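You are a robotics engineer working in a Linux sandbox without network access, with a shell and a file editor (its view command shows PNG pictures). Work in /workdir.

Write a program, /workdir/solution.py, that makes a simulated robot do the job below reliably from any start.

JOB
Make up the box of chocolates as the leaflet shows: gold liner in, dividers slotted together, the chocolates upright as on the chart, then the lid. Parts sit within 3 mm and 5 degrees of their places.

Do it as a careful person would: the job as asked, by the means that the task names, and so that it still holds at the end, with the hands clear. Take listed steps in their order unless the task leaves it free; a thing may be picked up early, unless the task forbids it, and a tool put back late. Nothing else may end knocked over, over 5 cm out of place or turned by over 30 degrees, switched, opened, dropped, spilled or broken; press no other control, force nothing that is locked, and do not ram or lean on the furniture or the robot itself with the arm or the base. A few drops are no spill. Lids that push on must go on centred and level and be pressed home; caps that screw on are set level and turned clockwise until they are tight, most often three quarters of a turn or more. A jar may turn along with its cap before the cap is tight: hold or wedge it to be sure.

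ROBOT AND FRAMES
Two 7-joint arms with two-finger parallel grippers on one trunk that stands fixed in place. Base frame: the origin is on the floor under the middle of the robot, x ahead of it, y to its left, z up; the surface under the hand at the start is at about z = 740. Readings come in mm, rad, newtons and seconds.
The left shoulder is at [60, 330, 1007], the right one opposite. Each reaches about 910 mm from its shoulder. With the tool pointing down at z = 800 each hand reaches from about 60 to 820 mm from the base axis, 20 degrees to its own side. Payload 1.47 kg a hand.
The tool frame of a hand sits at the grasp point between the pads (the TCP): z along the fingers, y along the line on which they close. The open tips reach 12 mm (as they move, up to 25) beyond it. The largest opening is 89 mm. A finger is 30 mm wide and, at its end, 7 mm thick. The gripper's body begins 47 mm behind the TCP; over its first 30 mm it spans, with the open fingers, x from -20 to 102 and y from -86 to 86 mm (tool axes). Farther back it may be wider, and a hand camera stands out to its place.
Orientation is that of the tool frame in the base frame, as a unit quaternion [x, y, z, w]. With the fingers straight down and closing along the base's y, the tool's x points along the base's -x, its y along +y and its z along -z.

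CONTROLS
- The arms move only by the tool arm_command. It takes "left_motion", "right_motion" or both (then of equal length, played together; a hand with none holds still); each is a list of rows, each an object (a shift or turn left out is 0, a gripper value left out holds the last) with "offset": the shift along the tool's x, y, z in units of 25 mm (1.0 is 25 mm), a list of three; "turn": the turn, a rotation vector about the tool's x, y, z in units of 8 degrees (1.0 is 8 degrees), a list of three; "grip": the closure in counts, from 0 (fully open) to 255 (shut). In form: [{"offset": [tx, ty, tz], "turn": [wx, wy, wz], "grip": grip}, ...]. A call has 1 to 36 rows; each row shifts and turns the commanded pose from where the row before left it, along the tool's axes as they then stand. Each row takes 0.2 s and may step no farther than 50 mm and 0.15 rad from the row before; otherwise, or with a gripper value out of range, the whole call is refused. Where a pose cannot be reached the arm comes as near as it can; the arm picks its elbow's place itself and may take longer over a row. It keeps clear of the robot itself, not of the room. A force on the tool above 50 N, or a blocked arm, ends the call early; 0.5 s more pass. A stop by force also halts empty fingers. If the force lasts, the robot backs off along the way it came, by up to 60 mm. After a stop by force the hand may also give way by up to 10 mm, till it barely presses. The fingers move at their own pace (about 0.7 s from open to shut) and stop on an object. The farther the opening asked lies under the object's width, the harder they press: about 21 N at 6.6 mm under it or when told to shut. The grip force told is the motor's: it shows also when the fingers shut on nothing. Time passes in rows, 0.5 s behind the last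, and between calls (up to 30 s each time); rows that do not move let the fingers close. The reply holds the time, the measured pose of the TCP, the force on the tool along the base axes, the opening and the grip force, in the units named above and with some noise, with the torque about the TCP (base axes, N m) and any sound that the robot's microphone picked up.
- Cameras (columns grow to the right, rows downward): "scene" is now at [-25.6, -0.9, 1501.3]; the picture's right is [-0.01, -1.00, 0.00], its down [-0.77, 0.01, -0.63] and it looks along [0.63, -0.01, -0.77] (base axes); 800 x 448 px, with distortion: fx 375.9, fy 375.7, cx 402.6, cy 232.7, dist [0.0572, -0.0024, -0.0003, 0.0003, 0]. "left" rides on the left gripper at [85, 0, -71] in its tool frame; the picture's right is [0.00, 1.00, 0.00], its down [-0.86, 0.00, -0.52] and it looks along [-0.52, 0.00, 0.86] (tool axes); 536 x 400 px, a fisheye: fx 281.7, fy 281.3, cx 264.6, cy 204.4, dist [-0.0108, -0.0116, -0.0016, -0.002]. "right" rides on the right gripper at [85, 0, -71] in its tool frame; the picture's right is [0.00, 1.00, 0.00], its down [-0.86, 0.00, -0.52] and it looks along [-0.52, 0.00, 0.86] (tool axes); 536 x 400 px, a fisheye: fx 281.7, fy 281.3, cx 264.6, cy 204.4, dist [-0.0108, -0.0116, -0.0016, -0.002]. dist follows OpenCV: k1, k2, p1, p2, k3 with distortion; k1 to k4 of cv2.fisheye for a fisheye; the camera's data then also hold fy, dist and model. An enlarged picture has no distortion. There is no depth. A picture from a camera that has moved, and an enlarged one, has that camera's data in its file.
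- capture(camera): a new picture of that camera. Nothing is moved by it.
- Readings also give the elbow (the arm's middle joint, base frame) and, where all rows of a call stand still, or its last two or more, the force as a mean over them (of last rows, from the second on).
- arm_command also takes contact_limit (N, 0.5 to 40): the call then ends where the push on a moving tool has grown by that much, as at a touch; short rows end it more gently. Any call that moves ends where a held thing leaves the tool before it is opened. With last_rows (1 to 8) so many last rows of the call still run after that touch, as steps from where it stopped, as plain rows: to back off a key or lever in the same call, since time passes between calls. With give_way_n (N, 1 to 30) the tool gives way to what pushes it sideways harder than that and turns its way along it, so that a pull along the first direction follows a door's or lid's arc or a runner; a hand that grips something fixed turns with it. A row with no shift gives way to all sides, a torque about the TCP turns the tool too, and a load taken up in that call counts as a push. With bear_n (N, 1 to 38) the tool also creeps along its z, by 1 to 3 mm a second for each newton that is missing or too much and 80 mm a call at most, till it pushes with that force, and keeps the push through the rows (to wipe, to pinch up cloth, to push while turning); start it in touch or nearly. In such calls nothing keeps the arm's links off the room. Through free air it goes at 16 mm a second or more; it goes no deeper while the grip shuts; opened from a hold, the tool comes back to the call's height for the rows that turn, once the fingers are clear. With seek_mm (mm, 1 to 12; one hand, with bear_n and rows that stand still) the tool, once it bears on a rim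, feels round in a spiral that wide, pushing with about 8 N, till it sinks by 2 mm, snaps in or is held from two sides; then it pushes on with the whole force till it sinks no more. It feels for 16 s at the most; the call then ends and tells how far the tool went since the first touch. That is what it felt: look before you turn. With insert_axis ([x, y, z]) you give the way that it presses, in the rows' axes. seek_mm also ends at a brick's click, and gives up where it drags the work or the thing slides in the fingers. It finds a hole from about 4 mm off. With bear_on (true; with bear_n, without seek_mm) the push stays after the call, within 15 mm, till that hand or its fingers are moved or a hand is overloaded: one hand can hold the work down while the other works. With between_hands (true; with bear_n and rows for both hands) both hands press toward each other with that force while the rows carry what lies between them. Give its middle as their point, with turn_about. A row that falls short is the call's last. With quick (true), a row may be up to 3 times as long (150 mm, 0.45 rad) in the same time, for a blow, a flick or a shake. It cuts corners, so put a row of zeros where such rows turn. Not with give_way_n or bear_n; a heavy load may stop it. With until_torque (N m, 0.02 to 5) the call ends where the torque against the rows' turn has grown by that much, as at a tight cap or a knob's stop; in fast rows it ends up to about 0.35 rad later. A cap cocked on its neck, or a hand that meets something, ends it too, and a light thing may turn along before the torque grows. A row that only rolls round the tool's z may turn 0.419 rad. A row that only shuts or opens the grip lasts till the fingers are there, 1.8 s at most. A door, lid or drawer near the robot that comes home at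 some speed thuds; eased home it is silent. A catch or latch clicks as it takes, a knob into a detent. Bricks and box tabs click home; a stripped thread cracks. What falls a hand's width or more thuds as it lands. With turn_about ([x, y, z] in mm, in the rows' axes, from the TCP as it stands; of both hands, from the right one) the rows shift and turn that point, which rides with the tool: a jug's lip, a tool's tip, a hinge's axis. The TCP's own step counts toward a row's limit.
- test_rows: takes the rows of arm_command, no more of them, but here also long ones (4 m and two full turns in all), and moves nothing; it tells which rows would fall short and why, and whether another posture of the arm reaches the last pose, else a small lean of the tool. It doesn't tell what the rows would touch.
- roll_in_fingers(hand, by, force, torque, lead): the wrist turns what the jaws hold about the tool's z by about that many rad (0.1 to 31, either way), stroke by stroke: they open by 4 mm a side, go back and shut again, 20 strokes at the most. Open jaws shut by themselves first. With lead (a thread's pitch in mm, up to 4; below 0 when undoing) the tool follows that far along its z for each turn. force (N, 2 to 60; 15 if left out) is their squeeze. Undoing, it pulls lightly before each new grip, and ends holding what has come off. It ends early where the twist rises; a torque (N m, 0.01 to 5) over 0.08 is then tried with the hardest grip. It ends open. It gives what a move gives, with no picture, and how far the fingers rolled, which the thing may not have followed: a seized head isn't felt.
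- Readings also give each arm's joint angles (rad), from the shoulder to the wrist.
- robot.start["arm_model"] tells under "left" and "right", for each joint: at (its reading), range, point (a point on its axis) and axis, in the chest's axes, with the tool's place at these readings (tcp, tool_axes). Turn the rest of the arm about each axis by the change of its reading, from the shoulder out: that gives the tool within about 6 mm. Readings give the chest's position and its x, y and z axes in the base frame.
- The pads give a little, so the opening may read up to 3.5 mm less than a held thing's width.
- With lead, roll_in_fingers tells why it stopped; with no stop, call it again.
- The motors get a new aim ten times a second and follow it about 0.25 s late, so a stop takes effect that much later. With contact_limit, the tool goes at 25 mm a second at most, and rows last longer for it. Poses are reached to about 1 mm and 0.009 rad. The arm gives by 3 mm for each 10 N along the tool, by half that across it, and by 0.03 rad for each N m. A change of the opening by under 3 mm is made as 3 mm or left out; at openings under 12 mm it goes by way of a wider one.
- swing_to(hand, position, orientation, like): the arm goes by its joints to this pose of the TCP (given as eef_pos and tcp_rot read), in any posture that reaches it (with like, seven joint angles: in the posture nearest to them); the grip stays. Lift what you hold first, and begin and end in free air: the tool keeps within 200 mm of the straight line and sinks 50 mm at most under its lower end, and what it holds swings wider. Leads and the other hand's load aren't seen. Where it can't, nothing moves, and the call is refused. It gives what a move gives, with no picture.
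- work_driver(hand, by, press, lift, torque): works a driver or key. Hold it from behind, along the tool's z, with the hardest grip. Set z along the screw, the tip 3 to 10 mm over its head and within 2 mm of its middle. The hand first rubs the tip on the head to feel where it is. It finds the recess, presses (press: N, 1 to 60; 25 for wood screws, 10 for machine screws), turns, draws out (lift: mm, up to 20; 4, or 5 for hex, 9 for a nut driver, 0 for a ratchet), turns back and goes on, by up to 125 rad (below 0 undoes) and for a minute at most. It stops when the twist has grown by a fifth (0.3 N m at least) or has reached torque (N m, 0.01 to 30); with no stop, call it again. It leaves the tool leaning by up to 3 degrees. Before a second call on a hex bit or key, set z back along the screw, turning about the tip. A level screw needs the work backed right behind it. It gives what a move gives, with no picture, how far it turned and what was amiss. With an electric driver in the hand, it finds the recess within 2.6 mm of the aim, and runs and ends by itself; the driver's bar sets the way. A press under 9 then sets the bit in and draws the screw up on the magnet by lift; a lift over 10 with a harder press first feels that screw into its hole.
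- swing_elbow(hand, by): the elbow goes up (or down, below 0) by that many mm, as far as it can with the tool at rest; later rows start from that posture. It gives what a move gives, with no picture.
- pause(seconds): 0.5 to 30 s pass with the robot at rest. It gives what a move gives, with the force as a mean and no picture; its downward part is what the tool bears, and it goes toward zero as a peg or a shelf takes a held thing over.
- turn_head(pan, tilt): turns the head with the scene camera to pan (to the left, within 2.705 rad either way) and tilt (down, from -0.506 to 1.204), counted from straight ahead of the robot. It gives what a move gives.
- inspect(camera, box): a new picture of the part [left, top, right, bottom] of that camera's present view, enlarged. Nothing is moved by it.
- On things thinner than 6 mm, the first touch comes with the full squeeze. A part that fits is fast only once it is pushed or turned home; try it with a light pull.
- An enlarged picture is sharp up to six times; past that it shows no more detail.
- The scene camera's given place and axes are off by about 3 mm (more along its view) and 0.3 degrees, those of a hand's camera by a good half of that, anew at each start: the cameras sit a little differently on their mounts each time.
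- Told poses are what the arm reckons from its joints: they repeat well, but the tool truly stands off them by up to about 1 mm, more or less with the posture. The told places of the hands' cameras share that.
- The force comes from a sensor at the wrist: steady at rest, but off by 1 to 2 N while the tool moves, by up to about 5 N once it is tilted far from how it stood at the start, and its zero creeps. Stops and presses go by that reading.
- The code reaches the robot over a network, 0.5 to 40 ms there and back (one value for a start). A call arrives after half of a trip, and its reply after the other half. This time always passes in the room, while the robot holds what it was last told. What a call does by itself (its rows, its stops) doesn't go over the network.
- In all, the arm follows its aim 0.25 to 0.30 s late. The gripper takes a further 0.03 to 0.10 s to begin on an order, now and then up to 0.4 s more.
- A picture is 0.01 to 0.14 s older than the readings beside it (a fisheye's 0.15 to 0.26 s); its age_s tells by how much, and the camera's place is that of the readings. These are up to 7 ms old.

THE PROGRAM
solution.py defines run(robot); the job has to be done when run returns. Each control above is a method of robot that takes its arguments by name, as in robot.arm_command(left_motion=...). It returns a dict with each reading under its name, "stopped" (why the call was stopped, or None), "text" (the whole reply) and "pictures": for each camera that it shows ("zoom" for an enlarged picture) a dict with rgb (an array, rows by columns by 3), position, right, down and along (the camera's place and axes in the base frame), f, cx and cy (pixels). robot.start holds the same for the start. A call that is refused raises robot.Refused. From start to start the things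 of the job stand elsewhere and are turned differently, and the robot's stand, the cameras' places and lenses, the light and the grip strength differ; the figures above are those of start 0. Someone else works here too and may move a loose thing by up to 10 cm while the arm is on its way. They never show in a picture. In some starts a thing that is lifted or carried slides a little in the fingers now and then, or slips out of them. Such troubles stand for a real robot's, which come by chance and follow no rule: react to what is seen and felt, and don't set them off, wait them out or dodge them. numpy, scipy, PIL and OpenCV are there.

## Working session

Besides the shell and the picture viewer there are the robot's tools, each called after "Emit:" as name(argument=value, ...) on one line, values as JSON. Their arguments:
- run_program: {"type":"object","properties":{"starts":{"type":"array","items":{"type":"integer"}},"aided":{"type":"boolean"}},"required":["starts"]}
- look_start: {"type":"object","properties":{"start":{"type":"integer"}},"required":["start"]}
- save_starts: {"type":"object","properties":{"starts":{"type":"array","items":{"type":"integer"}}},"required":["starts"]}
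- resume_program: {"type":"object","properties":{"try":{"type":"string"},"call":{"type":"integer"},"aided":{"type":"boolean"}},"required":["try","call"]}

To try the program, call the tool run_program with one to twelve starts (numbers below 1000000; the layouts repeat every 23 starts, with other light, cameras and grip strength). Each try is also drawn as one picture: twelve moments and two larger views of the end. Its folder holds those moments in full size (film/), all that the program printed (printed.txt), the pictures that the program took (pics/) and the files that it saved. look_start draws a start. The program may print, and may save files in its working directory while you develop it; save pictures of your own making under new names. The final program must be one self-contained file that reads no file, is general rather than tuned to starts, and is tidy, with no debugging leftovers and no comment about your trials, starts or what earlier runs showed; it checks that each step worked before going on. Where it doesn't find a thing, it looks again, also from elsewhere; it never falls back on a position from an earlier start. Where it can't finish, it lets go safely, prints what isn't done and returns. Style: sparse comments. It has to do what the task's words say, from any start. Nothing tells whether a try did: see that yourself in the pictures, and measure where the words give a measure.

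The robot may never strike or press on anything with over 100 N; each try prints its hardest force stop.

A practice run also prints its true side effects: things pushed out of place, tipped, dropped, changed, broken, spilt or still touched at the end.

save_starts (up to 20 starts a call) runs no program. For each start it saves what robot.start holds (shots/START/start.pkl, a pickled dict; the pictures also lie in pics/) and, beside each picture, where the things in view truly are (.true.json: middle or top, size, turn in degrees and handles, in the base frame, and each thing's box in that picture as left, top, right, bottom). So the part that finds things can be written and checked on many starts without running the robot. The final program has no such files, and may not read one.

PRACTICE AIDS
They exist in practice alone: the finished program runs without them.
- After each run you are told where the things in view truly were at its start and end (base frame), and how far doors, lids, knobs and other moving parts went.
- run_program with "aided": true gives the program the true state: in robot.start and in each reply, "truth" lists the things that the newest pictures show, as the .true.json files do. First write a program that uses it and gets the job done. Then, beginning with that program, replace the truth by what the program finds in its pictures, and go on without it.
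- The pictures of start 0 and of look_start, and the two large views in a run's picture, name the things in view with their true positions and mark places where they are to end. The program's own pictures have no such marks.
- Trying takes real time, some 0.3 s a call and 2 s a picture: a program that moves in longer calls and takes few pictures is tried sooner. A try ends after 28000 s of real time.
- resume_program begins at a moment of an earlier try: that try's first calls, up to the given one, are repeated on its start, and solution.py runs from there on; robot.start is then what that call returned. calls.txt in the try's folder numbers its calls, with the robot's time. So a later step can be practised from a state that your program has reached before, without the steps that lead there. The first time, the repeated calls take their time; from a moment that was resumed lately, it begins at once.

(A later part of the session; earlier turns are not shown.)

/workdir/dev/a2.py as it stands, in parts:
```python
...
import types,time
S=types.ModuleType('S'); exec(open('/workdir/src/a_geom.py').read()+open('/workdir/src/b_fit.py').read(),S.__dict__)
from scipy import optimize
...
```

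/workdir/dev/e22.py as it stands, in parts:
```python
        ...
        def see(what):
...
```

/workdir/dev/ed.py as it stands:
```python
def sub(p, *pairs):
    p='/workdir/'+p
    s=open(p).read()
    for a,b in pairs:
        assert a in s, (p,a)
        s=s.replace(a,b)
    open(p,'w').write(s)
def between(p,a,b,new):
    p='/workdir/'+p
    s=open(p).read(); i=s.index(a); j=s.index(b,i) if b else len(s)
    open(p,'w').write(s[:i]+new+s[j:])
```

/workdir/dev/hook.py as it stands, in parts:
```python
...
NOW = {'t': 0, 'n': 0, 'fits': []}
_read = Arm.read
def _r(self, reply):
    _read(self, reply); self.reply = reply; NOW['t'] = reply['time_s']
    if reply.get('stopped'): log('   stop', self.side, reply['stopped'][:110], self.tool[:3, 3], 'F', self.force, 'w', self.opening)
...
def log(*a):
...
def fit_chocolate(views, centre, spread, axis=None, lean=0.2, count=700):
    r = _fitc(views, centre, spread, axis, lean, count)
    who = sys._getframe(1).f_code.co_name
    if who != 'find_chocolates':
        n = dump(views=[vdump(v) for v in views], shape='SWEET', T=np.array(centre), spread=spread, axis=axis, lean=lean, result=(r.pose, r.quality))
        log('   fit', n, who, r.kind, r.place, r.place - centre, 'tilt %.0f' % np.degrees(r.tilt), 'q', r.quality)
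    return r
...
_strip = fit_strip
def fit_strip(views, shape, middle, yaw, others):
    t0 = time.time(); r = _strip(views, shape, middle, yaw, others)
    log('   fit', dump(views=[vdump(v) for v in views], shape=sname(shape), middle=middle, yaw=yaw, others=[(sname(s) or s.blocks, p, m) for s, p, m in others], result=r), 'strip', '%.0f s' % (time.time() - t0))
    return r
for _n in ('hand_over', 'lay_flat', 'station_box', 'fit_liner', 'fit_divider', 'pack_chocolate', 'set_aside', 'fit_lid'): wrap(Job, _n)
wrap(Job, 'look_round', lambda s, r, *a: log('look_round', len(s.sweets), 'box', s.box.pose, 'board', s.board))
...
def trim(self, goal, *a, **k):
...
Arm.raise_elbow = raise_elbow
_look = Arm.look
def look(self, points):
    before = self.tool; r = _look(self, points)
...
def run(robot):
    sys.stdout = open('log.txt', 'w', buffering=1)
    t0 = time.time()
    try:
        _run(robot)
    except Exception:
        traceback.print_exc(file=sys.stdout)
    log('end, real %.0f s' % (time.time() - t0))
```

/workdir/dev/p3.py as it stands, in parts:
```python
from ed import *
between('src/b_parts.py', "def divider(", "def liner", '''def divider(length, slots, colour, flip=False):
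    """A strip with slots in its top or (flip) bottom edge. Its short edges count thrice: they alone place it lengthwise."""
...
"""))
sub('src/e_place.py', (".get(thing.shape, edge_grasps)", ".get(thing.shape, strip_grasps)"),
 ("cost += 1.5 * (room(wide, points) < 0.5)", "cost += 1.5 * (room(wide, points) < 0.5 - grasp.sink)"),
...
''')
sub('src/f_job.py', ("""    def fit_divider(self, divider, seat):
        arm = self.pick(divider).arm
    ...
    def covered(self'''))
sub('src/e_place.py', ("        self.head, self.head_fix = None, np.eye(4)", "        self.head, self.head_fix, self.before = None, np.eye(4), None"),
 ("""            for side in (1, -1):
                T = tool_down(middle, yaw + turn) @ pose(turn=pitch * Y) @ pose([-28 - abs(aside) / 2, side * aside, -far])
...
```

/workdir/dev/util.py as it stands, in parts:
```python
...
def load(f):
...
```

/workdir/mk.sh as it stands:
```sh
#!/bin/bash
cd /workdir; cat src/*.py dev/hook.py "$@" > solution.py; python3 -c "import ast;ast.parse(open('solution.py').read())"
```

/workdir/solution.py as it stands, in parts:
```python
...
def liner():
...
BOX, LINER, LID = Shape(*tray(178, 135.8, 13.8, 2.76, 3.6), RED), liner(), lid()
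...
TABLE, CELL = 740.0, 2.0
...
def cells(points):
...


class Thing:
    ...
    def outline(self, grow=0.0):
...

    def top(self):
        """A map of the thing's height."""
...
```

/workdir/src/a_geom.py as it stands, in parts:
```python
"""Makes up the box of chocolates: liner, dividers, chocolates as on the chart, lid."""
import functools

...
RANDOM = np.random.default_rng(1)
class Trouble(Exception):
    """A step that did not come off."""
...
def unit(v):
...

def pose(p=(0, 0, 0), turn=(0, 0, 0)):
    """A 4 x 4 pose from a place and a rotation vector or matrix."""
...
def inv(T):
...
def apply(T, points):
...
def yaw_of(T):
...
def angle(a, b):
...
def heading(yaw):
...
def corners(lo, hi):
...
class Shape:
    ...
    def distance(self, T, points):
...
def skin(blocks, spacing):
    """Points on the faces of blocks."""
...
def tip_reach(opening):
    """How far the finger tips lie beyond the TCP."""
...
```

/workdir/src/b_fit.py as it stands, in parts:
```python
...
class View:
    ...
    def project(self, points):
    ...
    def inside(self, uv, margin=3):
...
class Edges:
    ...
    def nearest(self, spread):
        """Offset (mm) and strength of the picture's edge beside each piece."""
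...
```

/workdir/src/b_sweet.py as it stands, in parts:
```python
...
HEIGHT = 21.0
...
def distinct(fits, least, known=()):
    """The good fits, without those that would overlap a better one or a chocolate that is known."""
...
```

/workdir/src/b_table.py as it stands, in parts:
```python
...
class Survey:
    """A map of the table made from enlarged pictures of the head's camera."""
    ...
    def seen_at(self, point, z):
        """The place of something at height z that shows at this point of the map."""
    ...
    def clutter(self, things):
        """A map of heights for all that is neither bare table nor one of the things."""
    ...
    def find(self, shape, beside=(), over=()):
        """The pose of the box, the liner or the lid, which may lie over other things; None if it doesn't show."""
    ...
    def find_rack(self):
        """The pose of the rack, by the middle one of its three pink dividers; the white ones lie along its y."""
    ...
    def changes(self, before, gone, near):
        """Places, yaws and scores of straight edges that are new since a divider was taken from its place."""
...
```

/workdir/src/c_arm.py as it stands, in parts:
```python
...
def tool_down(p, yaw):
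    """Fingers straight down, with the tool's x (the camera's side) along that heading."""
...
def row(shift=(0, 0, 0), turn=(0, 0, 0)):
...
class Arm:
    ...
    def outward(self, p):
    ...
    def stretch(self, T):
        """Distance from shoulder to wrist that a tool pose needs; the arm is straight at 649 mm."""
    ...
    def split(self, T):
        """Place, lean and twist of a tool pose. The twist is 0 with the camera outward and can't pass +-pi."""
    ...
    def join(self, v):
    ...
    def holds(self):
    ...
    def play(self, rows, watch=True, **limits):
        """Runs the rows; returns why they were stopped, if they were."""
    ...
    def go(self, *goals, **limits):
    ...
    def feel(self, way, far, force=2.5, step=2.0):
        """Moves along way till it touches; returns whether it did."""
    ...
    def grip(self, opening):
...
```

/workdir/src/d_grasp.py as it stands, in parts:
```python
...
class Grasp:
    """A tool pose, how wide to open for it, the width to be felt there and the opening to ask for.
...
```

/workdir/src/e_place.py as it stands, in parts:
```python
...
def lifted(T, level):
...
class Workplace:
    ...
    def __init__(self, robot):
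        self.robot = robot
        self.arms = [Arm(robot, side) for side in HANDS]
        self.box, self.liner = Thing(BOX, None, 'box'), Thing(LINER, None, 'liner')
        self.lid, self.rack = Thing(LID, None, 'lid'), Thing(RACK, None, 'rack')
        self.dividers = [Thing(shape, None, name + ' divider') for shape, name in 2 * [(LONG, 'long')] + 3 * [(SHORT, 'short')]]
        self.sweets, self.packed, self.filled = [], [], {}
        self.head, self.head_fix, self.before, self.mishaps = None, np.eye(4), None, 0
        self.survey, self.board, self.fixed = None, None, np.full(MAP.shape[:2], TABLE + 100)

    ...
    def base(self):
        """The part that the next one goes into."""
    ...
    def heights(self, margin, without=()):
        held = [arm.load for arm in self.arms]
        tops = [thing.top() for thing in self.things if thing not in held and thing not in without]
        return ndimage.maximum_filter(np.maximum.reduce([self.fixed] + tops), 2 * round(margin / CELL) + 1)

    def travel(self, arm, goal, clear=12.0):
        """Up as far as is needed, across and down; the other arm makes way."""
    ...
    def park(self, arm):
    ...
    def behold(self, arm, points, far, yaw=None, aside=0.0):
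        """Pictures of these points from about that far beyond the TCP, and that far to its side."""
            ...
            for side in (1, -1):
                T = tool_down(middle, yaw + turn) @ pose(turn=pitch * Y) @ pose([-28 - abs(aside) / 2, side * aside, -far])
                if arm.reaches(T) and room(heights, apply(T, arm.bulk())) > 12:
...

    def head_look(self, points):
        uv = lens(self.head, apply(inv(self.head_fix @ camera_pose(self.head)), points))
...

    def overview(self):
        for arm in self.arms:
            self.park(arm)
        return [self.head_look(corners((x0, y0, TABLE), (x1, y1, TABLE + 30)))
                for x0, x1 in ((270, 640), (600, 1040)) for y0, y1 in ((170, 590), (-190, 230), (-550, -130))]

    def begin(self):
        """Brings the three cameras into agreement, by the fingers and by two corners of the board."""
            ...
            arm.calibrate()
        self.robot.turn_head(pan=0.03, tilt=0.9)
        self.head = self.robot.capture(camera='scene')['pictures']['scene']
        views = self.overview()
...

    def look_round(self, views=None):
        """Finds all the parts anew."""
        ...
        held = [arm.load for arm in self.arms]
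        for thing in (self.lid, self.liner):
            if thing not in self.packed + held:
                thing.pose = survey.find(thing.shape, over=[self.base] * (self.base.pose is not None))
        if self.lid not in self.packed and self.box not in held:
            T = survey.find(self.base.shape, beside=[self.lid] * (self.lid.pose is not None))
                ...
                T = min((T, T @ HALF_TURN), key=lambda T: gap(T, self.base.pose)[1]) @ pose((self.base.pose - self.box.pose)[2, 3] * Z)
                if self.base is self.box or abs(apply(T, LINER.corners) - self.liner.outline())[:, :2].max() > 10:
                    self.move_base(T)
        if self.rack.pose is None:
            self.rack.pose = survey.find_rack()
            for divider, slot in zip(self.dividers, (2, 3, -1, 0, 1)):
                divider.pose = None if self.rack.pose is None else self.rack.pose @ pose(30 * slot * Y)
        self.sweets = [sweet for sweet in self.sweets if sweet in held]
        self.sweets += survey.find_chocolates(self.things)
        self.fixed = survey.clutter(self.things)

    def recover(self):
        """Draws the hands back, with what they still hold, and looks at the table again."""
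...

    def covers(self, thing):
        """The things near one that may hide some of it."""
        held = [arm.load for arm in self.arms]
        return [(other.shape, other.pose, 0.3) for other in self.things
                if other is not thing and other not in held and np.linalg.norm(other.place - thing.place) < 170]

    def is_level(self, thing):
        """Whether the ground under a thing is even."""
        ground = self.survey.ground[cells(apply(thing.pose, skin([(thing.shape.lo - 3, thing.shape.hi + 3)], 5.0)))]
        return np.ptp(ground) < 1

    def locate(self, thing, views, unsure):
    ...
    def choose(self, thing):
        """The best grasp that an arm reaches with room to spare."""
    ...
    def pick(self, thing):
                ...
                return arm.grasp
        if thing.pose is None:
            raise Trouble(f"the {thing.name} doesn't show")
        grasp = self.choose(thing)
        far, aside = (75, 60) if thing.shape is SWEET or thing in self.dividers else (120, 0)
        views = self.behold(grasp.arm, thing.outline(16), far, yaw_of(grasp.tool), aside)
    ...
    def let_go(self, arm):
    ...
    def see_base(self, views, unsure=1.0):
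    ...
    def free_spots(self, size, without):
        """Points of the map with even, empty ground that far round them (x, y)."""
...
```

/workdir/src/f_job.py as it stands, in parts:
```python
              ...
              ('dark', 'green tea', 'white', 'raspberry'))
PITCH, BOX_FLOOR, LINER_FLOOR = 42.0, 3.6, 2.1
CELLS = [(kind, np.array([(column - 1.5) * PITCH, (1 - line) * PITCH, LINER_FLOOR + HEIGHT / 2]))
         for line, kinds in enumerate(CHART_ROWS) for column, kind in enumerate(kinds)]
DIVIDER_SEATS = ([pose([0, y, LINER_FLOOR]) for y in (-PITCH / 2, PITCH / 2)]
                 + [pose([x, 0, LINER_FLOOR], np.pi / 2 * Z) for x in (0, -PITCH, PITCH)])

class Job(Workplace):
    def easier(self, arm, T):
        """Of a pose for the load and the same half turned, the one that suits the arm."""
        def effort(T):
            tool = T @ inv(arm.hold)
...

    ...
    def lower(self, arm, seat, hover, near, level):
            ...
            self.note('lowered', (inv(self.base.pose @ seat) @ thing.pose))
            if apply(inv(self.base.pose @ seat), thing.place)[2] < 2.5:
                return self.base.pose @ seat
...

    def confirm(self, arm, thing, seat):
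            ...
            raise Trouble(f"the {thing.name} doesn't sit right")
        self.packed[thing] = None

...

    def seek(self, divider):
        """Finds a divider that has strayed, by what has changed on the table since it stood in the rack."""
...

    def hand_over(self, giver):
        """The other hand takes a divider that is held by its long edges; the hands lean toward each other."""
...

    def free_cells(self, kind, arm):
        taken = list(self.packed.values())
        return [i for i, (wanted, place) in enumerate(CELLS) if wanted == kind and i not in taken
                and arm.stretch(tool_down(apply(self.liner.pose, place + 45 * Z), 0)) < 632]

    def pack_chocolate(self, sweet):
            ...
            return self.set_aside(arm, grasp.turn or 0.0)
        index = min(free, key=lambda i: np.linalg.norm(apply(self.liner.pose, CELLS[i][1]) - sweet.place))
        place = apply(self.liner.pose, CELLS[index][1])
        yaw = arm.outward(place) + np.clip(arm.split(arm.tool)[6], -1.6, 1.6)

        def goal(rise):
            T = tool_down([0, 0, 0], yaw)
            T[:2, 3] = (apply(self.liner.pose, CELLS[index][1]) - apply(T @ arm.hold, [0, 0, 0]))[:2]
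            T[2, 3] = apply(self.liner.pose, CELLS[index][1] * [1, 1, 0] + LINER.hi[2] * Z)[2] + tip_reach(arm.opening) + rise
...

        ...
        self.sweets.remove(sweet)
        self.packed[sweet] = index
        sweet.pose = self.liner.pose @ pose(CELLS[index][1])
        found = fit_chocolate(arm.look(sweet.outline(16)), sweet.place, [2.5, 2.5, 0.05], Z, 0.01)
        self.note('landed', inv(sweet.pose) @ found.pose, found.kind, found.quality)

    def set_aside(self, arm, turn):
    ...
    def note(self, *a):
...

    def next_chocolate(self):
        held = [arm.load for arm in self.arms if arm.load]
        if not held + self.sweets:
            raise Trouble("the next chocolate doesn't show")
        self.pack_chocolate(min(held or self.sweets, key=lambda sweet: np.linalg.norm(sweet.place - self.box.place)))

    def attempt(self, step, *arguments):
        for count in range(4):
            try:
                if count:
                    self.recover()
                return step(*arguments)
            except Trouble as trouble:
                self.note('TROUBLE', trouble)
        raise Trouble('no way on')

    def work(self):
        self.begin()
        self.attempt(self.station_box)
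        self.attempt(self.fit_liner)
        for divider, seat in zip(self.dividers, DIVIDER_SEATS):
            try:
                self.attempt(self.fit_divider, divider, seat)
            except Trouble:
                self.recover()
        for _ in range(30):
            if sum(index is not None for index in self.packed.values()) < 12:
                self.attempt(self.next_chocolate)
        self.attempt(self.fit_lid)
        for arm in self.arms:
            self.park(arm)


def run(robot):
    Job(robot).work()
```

```bash
cd /workdir/dev && python3 - <<'E'
from ed import *
sub('src/b_parts.py',("RANDOM.normal(size=3) * [4, 8, 3] + rise","RANDOM.normal(size=3) * [4, 7, 4] + rise"))
sub('src/e_place.py',
("""                if self.base is self.box or abs(apply(T, LINER.corners) - self.liner.outline())[:, :2].max() > 10:
""","""                if abs(apply(T, self.base.shape.corners) - self.base.outline())[:, :2].max() > 10:
"""),
("pose([-28 - abs(aside) / 2, side * aside, -far])","pose([0.32 * far - 62 - abs(aside) / 3, side * aside, -far])"),
("""    def head_look(self""","""    def nearest(self, point):
        return min(self.arms, key=lambda arm: np.linalg.norm(arm.shoulder - point) + 100 * (arm.load is not None))

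    def look_twice(self, points, far, yaw=None, aside=50):
        arm = self.nearest(points.mean(0))
        return [view for side in (1, -1) for view in self.behold(arm, points, far, yaw, side * aside)]

    def head_look(self"""),
("        self.robot.turn_head(pan=0.03, tilt=0.9)\n","        self.robot.turn_head(pan=0.03 + 0.08 * np.sin(2 * self.mishaps), tilt=0.9)\n"),
("self.head, self.head_fix, self.before, self.mishaps = None, np.eye(4), None, 0",
 "self.head, self.head_fix, self.before = None, np.eye(4), None\n        self.mishaps, self.lost_at = 0, np.array([550, 0, TABLE])"),
("""        if thing.pose is None:
            raise Trouble(f"the {thing.name} doesn't show")
        grasp = self.choose(thing)
""","""        if thing.pose is None:
            self.look_elsewhere(thing)
        grasp = self.choose(thing)
"""))
between('src/e_place.py','    def recover(self','    def covers(self','''    def look_elsewhere(self, thing):
        """Looks with the hands, from high over each half of the table, for a part that the head doesn't see."""
        for arm in self.arms:
            for ahead in (-120, 40):
                middle = apply(self.board, [ahead, 220 * arm.sign, 0])
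                survey = Survey(self.behold(arm, corners(middle - 300 * (X + Y), middle + 300 * (X + Y)), 330))
                survey.ground = self.survey.ground
                thing.pose = survey.find_rack() if thing is self.rack else survey.find(thing.shape)
                if thing.pose is not None:
                    return
        raise Trouble(f"the {thing.name} doesn't show")

    def scan(self, views, middle, reach):
        """Adds the chocolates that a hand's pictures show within reach (x, y) of a point."""
        self.sweets = [sweet for sweet in self.sweets if self.holder(sweet) or (abs(sweet.place - middle)[:2] > reach).any()]
        heights, fits = self.heights(6, self.sweets), []
        for x in np.arange(-reach[0], reach[0] + 1, 15):
            for y in np.arange(-reach[1], reach[1] + 1, 15):
                point = middle + [x, y, 0]
                point[2] = min(heights[cells(point)], TABLE + 36) + HEIGHT / 2
                seeing = [view for view in views if view.inside(view.project(point), 0)]
                if seeing:
                    fits.append(fit_chocolate(seeing, point, [4, 4, 4], count=80))
        fits = [fit_chocolate(views, sweet.place, [2, 2, 2]) for sweet in distinct(fits, 1.2)]
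        self.sweets += distinct(fits, 2.6, [*self.sweets, *self.filled.values()])

    def holder(self, thing):
        return next((arm for arm in self.arms if arm.load is thing), None)

    def recover(self):
        """Draws the hands back, with what they still hold, and looks at the table again."""
        for arm in self.arms:
            arm.play([row(), row()], watch=False)
            if arm.load and not arm.holds():
                self.lost_at, arm.load.pose, arm.load = arm.load.middle, None, None
            if not arm.load:
                arm.grip(max(arm.opening + 3, 13))
            arm.go(lifted(arm.tool, min(arm.tool[2, 3] + 50, 850)))
        if self.board is not None:
            self.look_round()

''')
sub('src/e_place.py',
("""        for arm in self.arms:
            if arm.load is thing:
                return arm.grasp
        if thing.pose""","""        if self.holder(thing):
            return self.holder(thing).grasp
        if thing.pose"""),
("""        held = [arm.load for arm in self.arms]
        tops = [thing.top() for thing in self.things if thing not in held and thing not in without]""",
"""        tops = [thing.top() for thing in self.things if not self.holder(thing) and thing not in without]"""),
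("""        held = [arm.load for arm in self.arms]
        return [(other.shape, other.pose, 0.3) for other in self.things
                if other is not thing and other not in held and""","""        return [(other.shape, other.pose, 0.3) for other in self.things
                if other is not thing and not self.holder(other) and"""),
("""        held = [arm.load for arm in self.arms]
        for thing in (self.lid, self.liner):
            if thing not in self.packed + held:""","""        for thing in (self.lid, self.liner):
            if thing not in self.packed and not self.holder(thing):"""),
("and self.box not in held:","and not self.holder(self.box):"),
("""            self.rack.pose = survey.find_rack()
            for divider, slot in zip(self.dividers, (2, 3, -1, 0, 1)):
                divider.pose = None if self.rack.pose is None else self.rack.pose @ pose(30 * slot * Y)
        self.sweets = [sweet for sweet in self.sweets if sweet in held]
""","""            self.rack.pose = survey.find_rack()
            if self.rack.pose is None:
                self.look_elsewhere(self.rack)
            for divider, slot in zip(self.dividers, (2, 3, -1, 0, 1)):
                divider.pose = self.rack.pose @ pose(30 * slot * Y)
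        self.sweets = [sweet for sweet in self.sweets if self.holder(sweet)]
"""),
("""        ground = self.survey.ground[cells(apply(thing.pose, skin([(thing.shape.lo - 3, thing.shape.hi + 3)], 5.0)))]
        return np.ptp(ground) < 1
""","""        ground = self.survey.ground[cells(apply(thing.pose, skin([(thing.shape.lo - 3, thing.shape.hi + 3)], 5.0)))]
        return np.ptp(ground) < 1 and thing.place[2] + thing.shape.lo[2] < ground.max() + 6
"""),
('"""Whether the ground under a thing is even."""','"""Whether a thing rests on even ground."""'))
sub('src/f_job.py',
("self.packed[thing] = None","self.packed.append(thing)"),
("thing.place)[2] < 2.5:","thing.place)[2] < 5:"),
("""        taken = list(self.packed.values())
        return [i for i, (wanted, place) in enumerate(CELLS) if wanted == kind and i not in taken
                and arm.stretch(tool_down(apply(self.liner.pose, place + 45 * Z), 0)) < 632]
""","""        return [index for index, (wanted, _) in enumerate(CELLS)
                if wanted == kind and index not in self.filled and arm.stretch(tool_down(self.cell(index) + 45 * Z, 0)) < 632
                and all(self.holder(sweet) or np.linalg.norm((sweet.place - self.cell(index))[:2]) > 30 for sweet in self.sweets)]
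"""),
("    def free_cells(","""    def cell(self, index):
        return apply(self.liner.pose, CELLS[index][1])

    def free_cells("""),
("np.linalg.norm(apply(self.liner.pose, CELLS[i][1]) - sweet.place))\n        place = apply(self.liner.pose, CELLS[index][1])\n        yaw = arm.outward(place)",
 "np.linalg.norm(self.cell(i) - sweet.place))\n        yaw = arm.outward(self.cell(index))"),
("(apply(self.liner.pose, CELLS[index][1]) - apply(T","(self.cell(index) - apply(T"),
("""        self.packed[sweet] = index
        sweet.pose = self.liner.pose @ pose(CELLS[index][1])
        found = fit_chocolate(arm.look(sweet.outline(16)), sweet.place, [2.5, 2.5, 0.05], Z, 0.01)
        self.note('landed', inv(sweet.pose) @ found.pose, found.kind, found.quality)
""","""        sweet.pose = pose(self.cell(index))
        found = fit_chocolate(arm.look(sweet.outline(16)), sweet.place, [2.5, 2.5, 0.05], Z, 0.01)
        self.note('landed', inv(sweet.pose) @ found.pose, found.kind, found.quality)
        if found.quality < 2.2 or np.linalg.norm(found.place - sweet.place) > OFF_CENTRE:
            raise Trouble("a chocolate doesn't sit right in its cell")
        self.filled[index] = sweet

    def lift_out(self, sweet, index):
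        \"\"\"Takes a chocolate out of a cell, which leaves the fingers barely room; a try that fails centres it.\"\"\"
        arm = self.nearest(sweet.place)
        square = round((arm.outward(sweet.place) - yaw_of(self.liner.pose)) / (np.pi / 2))

        def goal(rise, turn):
            return tool_down(self.cell(index) + (tip_reach(26) + rise) * Z, yaw_of(self.liner.pose) + turn * np.pi / 2)

        for turn in square + np.array([0, 1, 0, -1]):
            arm.grip(24)
            self.travel(arm, goal(40, turn), 5.0)
            self.see_base(arm.look(self.liner.outline(6)), 1.5)
            arm.go(goal(16, turn))
            arm.trim(goal(16, turn), [0.3, 0.3, 1.0])
            for _ in range(3):
                arm.feel(-Z, arm.tool[2, 3] - goal(1, turn)[2, 3], 4.0, 1.0)
            if arm.tool[2, 3] < goal(5, turn)[2, 3]:
                arm.grip(27.5)
                arm.feel(-Z, arm.tool[2, 3] - goal(-2, turn)[2, 3], 10.0, 1.0)
            arm.grip(17.5)
            hold = inv(arm.tool) @ sweet.pose
            arm.play([row(-3 * Z)] * 9 + [row()])
            self.note('lift out', hold[:3, 3], arm.opening, arm.squeeze)
            if arm.opening > 19.5:
                hold[1, 3] = 0
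                arm.load, arm.hold, arm.width = sweet, hold, arm.opening
                arm.grasp = Grasp(arm.tool, 24, arm.opening, 17.5, 0, turn=0.0)
                arm.grasp.arm = arm
                return
        raise Trouble("a chocolate doesn't come out of its cell")

    def take_stock(self):
        \"\"\"Looks into every cell and round the box; a chocolate that lies wrong there counts as loose again.\"\"\"
        reach = np.ptp(self.box.outline(), axis=0)[:2] / 2 + 35
        views = self.look_twice(self.box.outline(50), 190, yaw_of(self.box.pose) % np.pi - np.pi / 2, 40)
        self.see_base(views, 2.5)
        self.filled, wrong = {}, []
        for index, (kind, _) in enumerate(CELLS):
            sweet = fit_chocolate(views, self.cell(index), [3, 3, 1])
            if sweet.quality > 2.2 and sweet.tilt < 0.5:
                sweet = fit_chocolate(views, np.append(sweet.place[:2], self.cell(index)[2]), [1, 1, 0.05], Z, 0.01)
            self.note('cell', index, kind, '|', sweet.kind, sweet.place - self.cell(index), np.degrees(sweet.tilt), sweet.quality)
            if sweet.quality > 2.2:
                if sweet.kind == kind and sweet.tilt < 0.5 and np.linalg.norm(sweet.place - self.cell(index)) < OFF_CENTRE:
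                    self.filled[index] = sweet
                else:
                    wrong.append(sweet)
        self.sweets = [sweet for sweet in self.sweets if self.holder(sweet) or BOX.distance(self.box.pose, sweet.place * [1, 1, 0] + self.box.place * Z) > 0]
        if len(self.filled) + len(wrong) < len(CELLS):
            self.scan(views, self.box.middle, reach)
        self.sweets += distinct(wrong, 0, self.sweets)
        self.stock_known = True

    def search(self):
        \"\"\"Goes over the table with the hands' cameras, from where a thing was last lost, till a chocolate shows.\"\"\"
        places = [np.array([x, y, TABLE + 10]) for x in (370, 550, 730, 880) for y in (-500, -250, 0, 250, 500)]
        for place in [self.lost_at * [1, 1, 0] + TABLE * Z] + sorted(places, key=lambda p: np.linalg.norm(p - self.lost_at)):
            reach = np.array([90, 125, 0])
            try:
                self.scan(self.look_twice(corners(place - 1.2 * reach, place + 1.2 * reach), 190, 0.0, 40), place, reach[:2])
            except Trouble:
                continue
            if self.sweets:
                return
        raise Trouble("the next chocolate doesn't show")
"""),
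("PITCH, BOX_FLOOR, LINER_FLOOR = 42.0, 3.6, 2.1","PITCH, BOX_FLOOR, LINER_FLOOR, OFF_CENTRE = 42.0, 3.6, 2.1, 2.6"),
("class Job(Workplace):\n","class Job(Workplace):\n    stock_known = True\n\n"))
between('src/f_job.py','    def seek(self','    def hand_over(','''    def resting_line(self, point, yaw, half):
        """The line in space, borne by the things under it, that shows at this point and yaw of the map."""
        steps, heights = np.linspace(-1, 1, 41), self.heights(2)
        seen = line = point + np.outer(steps * half, heading(yaw))
        for _ in range(2):
            slope, level = optimize.linprog([0, 1], -np.vander(steps, 2), -heights[cells(line)], bounds=(None, None)).x
            line = np.array([self.survey.seen_at(p, z + 5) - 5 * Z for p, z in zip(seen, level + slope * steps)])
        along = unit(line[-1] - line[0])
        return pose(line[20], np.arctan2(along[1], along[0]) * Z) @ pose(turn=-np.arcsin(along[2]) * Y)

    def seek(self, divider):
        """Finds a divider that has strayed, by what has changed on the table since it stood in the rack."""
        before, gone = self.before
        divider.pose, best = None, 0.7
        self.fixed = self.survey.ground
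        lines = [(score, self.resting_line(point, yaw, divider.shape.hi[0]))
                 for point, yaw, score in self.survey.changes(before, gone, (gone.place + self.box.place) / 2)]
        self.fixed, found = self.survey.clutter(self.things), None
        for score, line in sorted(lines + [(0.6, gone.pose)], key=lambda line: -line[0]):
            near = Thing(divider.shape, line)
            views = self.look_twice(near.outline(25), 110, yaw_of(line), 60)
            T, quality = fit_strip(views, divider.shape, line, self.covers(near))
            self.note('seek', line[:3, 3], np.degrees(yaw_of(line)), score, '->', apply(T, 9 * Z), np.degrees([yaw_of(T), angle(T[:3, 2], Z)]), quality)
            if quality > best and all(other.pose is None or np.linalg.norm(other.middle - apply(T, 9 * Z)) > 8 for other in self.dividers):
                found, best = T, quality
            if best > 0.85:
                break
        if found is None:
            raise Trouble(f"the {divider.name} doesn't show")
        divider.pose = found
        self.fixed = self.survey.clutter(self.things)

''')
between('src/f_job.py','    def next_chocolate(',None,'''    def next_chocolate(self):
        if self.mishaps or not self.stock_known:
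            self.take_stock()
        if len(self.filled) == len(CELLS):
            return
        if not self.sweets:
            self.search()
        sweet = min(self.sweets, key=lambda sweet: -np.inf if self.holder(sweet) else
                    np.linalg.norm(sweet.place - self.box.place) + 100 * max(self.mishaps - 1, 0) * RANDOM.random())
        if LINER.distance(self.liner.pose, sweet.place) < 25 and abs(apply(inv(self.liner.pose), sweet.place) / LINER.hi)[:2].max() < 1:
            self.stock_known = False
        for index in range(len(CELLS)):
            if not self.holder(sweet) and (abs(sweet.place - self.cell(index)) < [14, 14, 6]).all():
                self.lift_out(sweet, index)
        self.pack_chocolate(sweet)

    def pack_chocolates(self):
        for _ in range(60):
            self.attempt(self.next_chocolate)
            if len(self.filled) == len(CELLS):
                self.attempt(self.take_stock)
                if len(self.filled) == len(CELLS):
                    return
        raise Trouble("the chocolates don't come right")

    def attempt(self, step, *arguments):
        """Runs a step; after a mishap it looks at the table again and starts the step anew."""
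        for count in range(7):
            self.mishaps = count
            try:
                if count:
                    self.recover()
                return step(*arguments)
            except (Trouble, self.robot.Refused) as trouble:
                self.note('TROUBLE', trouble)
                reason = str(trouble)
        raise Trouble(reason)

    def put_down(self, arm):
        """Sets down whatever the hand still holds, and takes the hand clear."""
        if arm.holds():
            spots, far = self.free_spots((arm.load.shape.hi[0] + 15,) * 2, arm.load)
            if len(spots):
                T = tool_down(spots[far.argmin()] + 90 * Z, arm.outward(spots[far.argmin()]))
                self.travel(arm, T)
            arm.feel(-Z, arm.tool[2, 3] - TABLE)
            self.let_go(arm)
        arm.load = None
        self.park(arm)

    def work(self):
        steps = [('finding the parts', self.attempt, self.begin), ('setting the box ready', self.attempt, self.station_box),
                 ('the liner', self.attempt, self.fit_liner),
                 *[('a ' + divider.name, self.attempt, self.fit_divider, divider, seat) for divider, seat in zip(self.dividers, DIVIDER_SEATS)],
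                 ('the chocolates', self.pack_chocolates), ('the lid', self.attempt, self.fit_lid)]
        try:
            while steps:
                steps[0][1](*steps[0][2:])
                steps.pop(0)
            print('The box is made up.')
        except Trouble as trouble:
            print(f'Not done, as {trouble}:', ', '.join(step[0] for step in steps))
        for arm in sorted(self.arms, key=lambda arm: arm.load is None):
            with contextlib.suppress(Trouble, self.robot.Refused):
                self.put_down(arm)


def run(robot):
    Job(robot).work()
''')
sub('src/a_geom.py',("import functools","import contextlib\nimport functools"))
sub('dev/hook.py',("def fit_strip(views, shape, middle, yaw, others):\n    t0 = time.time(); r = _strip(views, shape, middle, yaw, others)","def fit_strip(views, shape, line, others):\n    t0 = time.time(); r = _strip(views, shape, line, others)"),
("middle=middle, yaw=yaw,","line=line, truth=NOW.get('truth'),"),
("    if who != 'find_chocolates':","    if who not in ('find_chocolates', 'scan', '<listcomp>') and not (who == 'take_stock' and NOW.get('stock') is views):\n        NOW['stock'] = views"),
("'hand_over', 'lay_flat',","'hand_over', 'lay_flat', 'lift_out', 'take_stock', 'search', 'look_elsewhere',"),
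("_read(self, reply); self.reply","_read(self, reply); self.reply"),
("_look = Arm.look\n","""_scan = Job.scan
def scan(self, views, middle, reach):
    t0 = time.time(); before = list(self.sweets); _scan(self, views, middle, reach)
    log('   scan %.0f s' % (time.time() - t0), [(s.kind, s.place.round(), round(np.degrees(s.tilt)), round(float(s.quality), 1)) for s in self.sweets if s not in before])
Job.scan = scan
_look = Arm.look
"""),
("""    sys.stdout = open('log.txt', 'w', buffering=1)
""","""    sys.stdout = open('log.txt', 'w', buffering=1)
    inspect = robot.inspect
    def looked(**k):
        r = inspect(**k); NOW['truth'] = r.get('truth'); return r
    robot.inspect = looked
"""))
E
cat > e21.py <<'E'

import random
R = random.Random(int(os.getcwd().split('start')[-1].split('_')[0]))
_lower = Job.lower
DROP = {'left': 0}
def lower(self, arm, seat, hover, near, level):
    if arm.load in self.dividers and DROP['left']:
        DROP['left'] -= 1
        goal = self.easier(arm, self.base.pose @ seat) @ pose((hover + 36) * Z) @ inv(arm.hold)
        rows = arm.rows([lifted(arm.tool, arm.tool[2, 3] + 15), goal], 30.0)
        k = R.choice([0, 2, R.randrange(len(rows)), R.randrange(len(rows)), R.randrange(len(rows)), R.randrange(len(rows))])
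        log('DROP at row', k, 'of', len(rows))
        if k == 0: arm.grip(8)
        else:
            rows[k]['grip'] = 200
            arm.play(rows[:k + 3] + [row()] * 3)
    return _lower(self, arm, seat, hover, near, level)
Job.lower = lower
_seek = Job.seek
def seek(self, divider):
    try: _seek(self, divider)
    finally:
        t = NOW.get('truth'); t = t if isinstance(t, list) else (t or {}).get('things', [])
        log('  TRUE', [(x['centre'], x.get('turn_deg', x.get('turn'))) for x in t if x['name'] == divider.name and all(d is divider or d.pose is None or np.linalg.norm(d.middle - x['centre']) > 7 for d in self.dividers)])
Job.seek = seek
def work(self):
    self.begin()
    self.attempt(self.station_box)
    self.attempt(self.fit_liner)
    for divider, seat in zip(self.dividers, DIVIDER_SEATS):
        DROP['left'] = 1
        try: self.attempt(self.fit_divider, divider, seat)
        except Trouble:
            log('GAVE UP'); break
    for arm in self.arms: self.put_down(arm)
Job.work = work
E
cd ..; ./mk.sh dev/e21.py; python3 -c "
import json;print(json.load(open('shots/0/pics/000_scene.true.json'))['things'][2])"
```

```text
{'name': 'long divider', 'centre': [670.0, -280.0, 762.0], 'size': [165.0, 2.0, 18.0], 'yaw': -90.0, 'tilt': 0, 'foot_top_z': [753.0, 771.0], 'box': [475, 203, 535, 210]}
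```

Emit:
run_program(starts=[104,111,113,102], aided=true)

```text
start 104: the program ran to its end; ended at 1000 s after 629 calls; force stops 0; side effects: none; picture: runs/032_start104/film.png
truly, at the start (base frame, mm): red box bottom middle [438.0, -38.0, 752.0], turned -86.0 degrees; gold liner middle [737.0, 230.0, 758.0], turned -90.0 degrees; long divider middle [620.0, -280.0, 762.0], turned -90.0 degrees; long divider middle [650.0, -280.0, 762.0], turned -90.0 degrees; short divider middle [530.0, -280.0, 762.0], turned -90.0 degrees; short divider middle [560.0, -280.0, 762.0], turned -90.0 degrees; short divider middle [590.0, -280.0, 762.0], turned -90.0 degrees; raspberry chocolate middle [613.0, 205.0, 758.0], turned 133.0 degrees; white chocolate middle [363.0, 230.0, 750.0], turned -30.0 degrees; green tea chocolate middle [570.0, 46.0, 758.0], turned -106.0 degrees; dark chocolate middle [560.0, 375.0, 758.0], turned -90.0 degrees; gold foil chocolate middle [476.0, 86.0, 758.0], turned 36.0 degrees; strawberry chocolate middle [537.0, 242.0, 758.0], turned 118.0 degrees; strawberry chocolate middle [450.0, 239.0, 750.0], turned 178.0 degrees; gold foil chocolate middle [761.0, 70.0, 760.0], turned 156.0 degrees; dark chocolate middle [649.0, 380.0, 758.0], turned 83.0 degrees
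truly, at the end (base frame, mm): red box bottom middle [367.0, 0.0, 746.0], turned -90.0 degrees; gold liner middle [366.0, 1.0, 753.0], turned -90.0 degrees; long divider middle [387.0, 1.0, 755.0], turned -89.0 degrees; long divider middle [345.0, 1.0, 755.0], turned -89.0 degrees; short divider middle [366.0, 2.0, 755.0], turned -180.0 degrees; short divider middle [540.0, -280.0, 761.0], turned -87.0 degrees; short divider middle [588.0, -280.0, 762.0], turned -90.0 degrees; raspberry chocolate middle [613.0, 205.0, 758.0], turned 133.0 degrees; white chocolate middle [363.0, 230.0, 750.0], turned -30.0 degrees; green tea chocolate middle [570.0, 46.0, 758.0], turned -106.0 degrees; dark chocolate middle [560.0, 375.0, 758.0], turned -90.0 degrees; gold foil chocolate middle [476.0, 86.0, 758.0], turned 36.0 degrees; strawberry chocolate middle [537.0, 242.0, 758.0], turned 118.0 degrees; strawberry chocolate middle [450.0, 239.0, 750.0], turned 178.0 degrees; gold foil chocolate middle [761.0, 70.0, 760.0], turned 156.0 degrees; dark chocolate middle [649.0, 380.0, 758.0], turned 83.0 degrees

start 111: the program ran to its end; ended at 919 s after 526 calls; force stops 0; side effects: none; picture: runs/032_start111/film.png
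truly, at the start (base frame, mm): red box bottom middle [544.0, -52.0, 753.0], turned 174.0 degrees; gold liner middle [926.0, 276.0, 758.0], turned 178.0 degrees; long divider middle [720.0, -280.0, 762.0], turned -90.0 degrees; long divider middle [750.0, -280.0, 762.0], turned -90.0 degrees; short divider middle [630.0, -280.0, 762.0], turned -90.0 degrees; short divider middle [660.0, -280.0, 762.0], turned -90.0 degrees; short divider middle [690.0, -280.0, 762.0], turned -90.0 degrees; raspberry chocolate middle [595.0, 67.0, 758.0], turned 151.0 degrees; white chocolate middle [586.0, 294.0, 758.0], turned -76.0 degrees; green tea chocolate middle [703.0, 111.0, 758.0], turned 80.0 degrees; dark chocolate middle [625.0, 397.0, 758.0], turned 67.0 degrees; gold foil chocolate middle [702.0, 170.0, 758.0], turned 90.0 degrees; strawberry chocolate middle [639.0, 341.0, 758.0], turned -10.0 degrees; strawberry chocolate middle [708.0, 331.0, 758.0], turned 61.0 degrees; gold foil chocolate middle [790.0, -62.0, 760.0], turned -55.0 degrees; dark chocolate middle [764.0, 398.0, 758.0], turned -115.0 degrees
truly, at the end (base frame, mm): red box bottom middle [452.0, -5.0, 746.0], turned -90.0 degrees; gold liner middle [453.0, -6.0, 753.0], turned 90.0 degrees; long divider middle [474.0, -5.0, 755.0], turned -90.0 degrees; long divider middle [432.0, -5.0, 755.0], turned 90.0 degrees; short divider middle [560.0, -209.0, 746.0], turned -101.0 degrees; short divider middle [660.0, -280.0, 762.0], turned -90.0 degrees; short divider middle [690.0, -280.0, 762.0], turned -90.0 degrees; raspberry chocolate middle [595.0, 67.0, 758.0], turned 151.0 degrees; white chocolate middle [586.0, 294.0, 758.0], turned -76.0 degrees; green tea chocolate middle [703.0, 111.0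, 758.0], turned 80.0 degrees; dark chocolate middle [625.0, 397.0, 758.0], turned 67.0 degrees; gold foil chocolate middle [702.0, 170.0, 758.0], turned 90.0 degrees; strawberry chocolate middle [639.0, 341.0, 758.0], turned -10.0 degrees; strawberry chocolate middle [708.0, 331.0, 758.0], turned 61.0 degrees; gold foil chocolate middle [790.0, -62.0, 760.0], turned -55.0 degrees; dark chocolate middle [764.0, 398.0, 758.0], turned -115.0 degrees

start 113: the program ran to its end; ended at 962 s after 694 calls; force stops 0; side effects: none; picture: runs/032_start113/film.png
truly, at the start (base frame, mm): red box bottom middle [599.0, -77.0, 754.0], turned -29.0 degrees; gold liner middle [837.0, 180.0, 758.0], turned -90.0 degrees; long divider middle [720.0, -330.0, 762.0], turned -90.0 degrees; long divider middle [750.0, -330.0, 762.0], turned -90.0 degrees; short divider middle [630.0, -330.0, 762.0], turned -90.0 degrees; short divider middle [660.0, -330.0, 762.0], turned -90.0 degrees; short divider middle [690.0, -330.0, 762.0], turned -90.0 degrees; raspberry chocolate middle [612.0, 166.0, 758.0], turned -57.0 degrees; white chocolate middle [546.0, 214.0, 750.0], turned -10.0 degrees; green tea chocolate middle [563.0, 65.0, 754.0], turned 66.0 degrees; dark chocolate middle [606.0, 355.0, 758.0], turned 114.0 degrees; gold foil chocolate middle [621.0, 111.0, 758.0], turned -45.0 degrees; strawberry chocolate middle [657.0, 254.0, 758.0], turned 3.0 degrees; strawberry chocolate middle [607.0, 301.0, 758.0], turned 87.0 degrees; gold foil chocolate middle [863.0, -161.0, 760.0], turned -38.0 degrees; dark chocolate middle [797.0, 321.0, 758.0], turned 110.0 degrees
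truly, at the end (base frame, mm): red box bottom middle [453.0, 0.0, 746.0], turned 90.0 degrees; gold liner middle [453.0, 1.0, 753.0], turned -90.0 degrees; long divider middle [474.0, 1.0, 755.0], turned 90.0 degrees; long divider middle [373.0, 185.0, 749.0], turned -25.0 degrees; short divider middle [630.0, -330.0, 762.0], turned -90.0 degrees; short divider middle [660.0, -330.0, 762.0], turned -90.0 degrees; short divider middle [690.0, -330.0, 762.0], turned -90.0 degrees; raspberry chocolate middle [612.0, 166.0, 758.0], turned -57.0 degrees; white chocolate middle [546.0, 214.0, 750.0], turned -10.0 degrees; green tea chocolate middle [563.0, 65.0, 754.0], turned 66.0 degrees; dark chocolate middle [606.0, 355.0, 758.0], turned 114.0 degrees; gold foil chocolate middle [621.0, 111.0, 758.0], turned -45.0 degrees; strawberry chocolate middle [657.0, 254.0, 758.0], turned 3.0 degrees; strawberry chocolate middle [607.0, 301.0, 758.0], turned 87.0 degrees; gold foil chocolate middle [863.0, -161.0, 760.0], turned -38.0 degrees; dark chocolate middle [797.0, 321.0, 758.0], turned 110.0 degrees

start 102: the program ran to its end; ended at 632 s after 322 calls; force stops 0; side effects: none; picture: runs/032_start102/film.png
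truly, at the start (base frame, mm): red box bottom middle [565.0, 18.0, 754.0], turned 28.0 degrees; gold liner middle [806.0, 326.0, 758.0], turned 6.0 degrees; long divider middle [620.0, -230.0, 762.0], turned -90.0 degrees; long divider middle [650.0, -230.0, 762.0], turned -90.0 degrees; short divider middle [530.0, -230.0, 762.0], turned -90.0 degrees; short divider middle [560.0, -230.0, 762.0], turned -90.0 degrees; short divider middle [590.0, -230.0, 762.0], turned -90.0 degrees; raspberry chocolate middle [519.0, 206.0, 758.0], turned -64.0 degrees; white chocolate middle [337.0, 321.0, 750.0], turned -169.0 degrees; green tea chocolate middle [486.0, 150.0, 758.0], turned -2.0 degrees; dark chocolate middle [560.0, 425.0, 758.0], turned -90.0 degrees; gold foil chocolate middle [367.0, 104.0, 750.0], turned -160.0 degrees; strawberry chocolate middle [622.0, 329.0, 758.0], turned -112.0 degrees; strawberry chocolate middle [509.0, 316.0, 758.0], turned -147.0 degrees; gold foil chocolate middle [721.0, 158.0, 758.0], turned -96.0 degrees; dark chocolate middle [665.0, 393.0, 758.0], turned 175.0 degrees
truly, at the end (base frame, mm): red box bottom middle [567.0, 1.0, 754.0], turned 90.0 degrees; gold liner middle [567.0, 1.0, 761.0], turned 90.0 degrees; long divider middle [589.0, 1.0, 763.0], turned -90.0 degrees; long divider middle [658.0, -230.0, 761.0], turned -90.0 degrees; short divider middle [529.0, -230.0, 762.0], turned -90.0 degrees; short divider middle [559.0, -230.0, 762.0], turned -90.0 degrees; short divider middle [589.0, -230.0, 762.0], turned -90.0 degrees; raspberry chocolate middle [519.0, 206.0, 758.0], turned -64.0 degrees; white chocolate middle [337.0, 321.0, 750.0], turned -169.0 degrees; green tea chocolate middle [486.0,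 150.0, 758.0], turned -2.0 degrees; dark chocolate middle [560.0, 425.0, 758.0], turned -90.0 degrees; gold foil chocolate middle [367.0, 104.0, 750.0], turned -160.0 degrees; strawberry chocolate middle [622.0, 329.0, 758.0], turned -112.0 degrees; strawberry chocolate middle [509.0, 316.0, 758.0], turned -147.0 degrees; gold foil chocolate middle [721.0, 158.0, 758.0], turned -96.0 degrees; dark chocolate middle [665.0, 393.0, 758.0], turned 175.0 degrees
```

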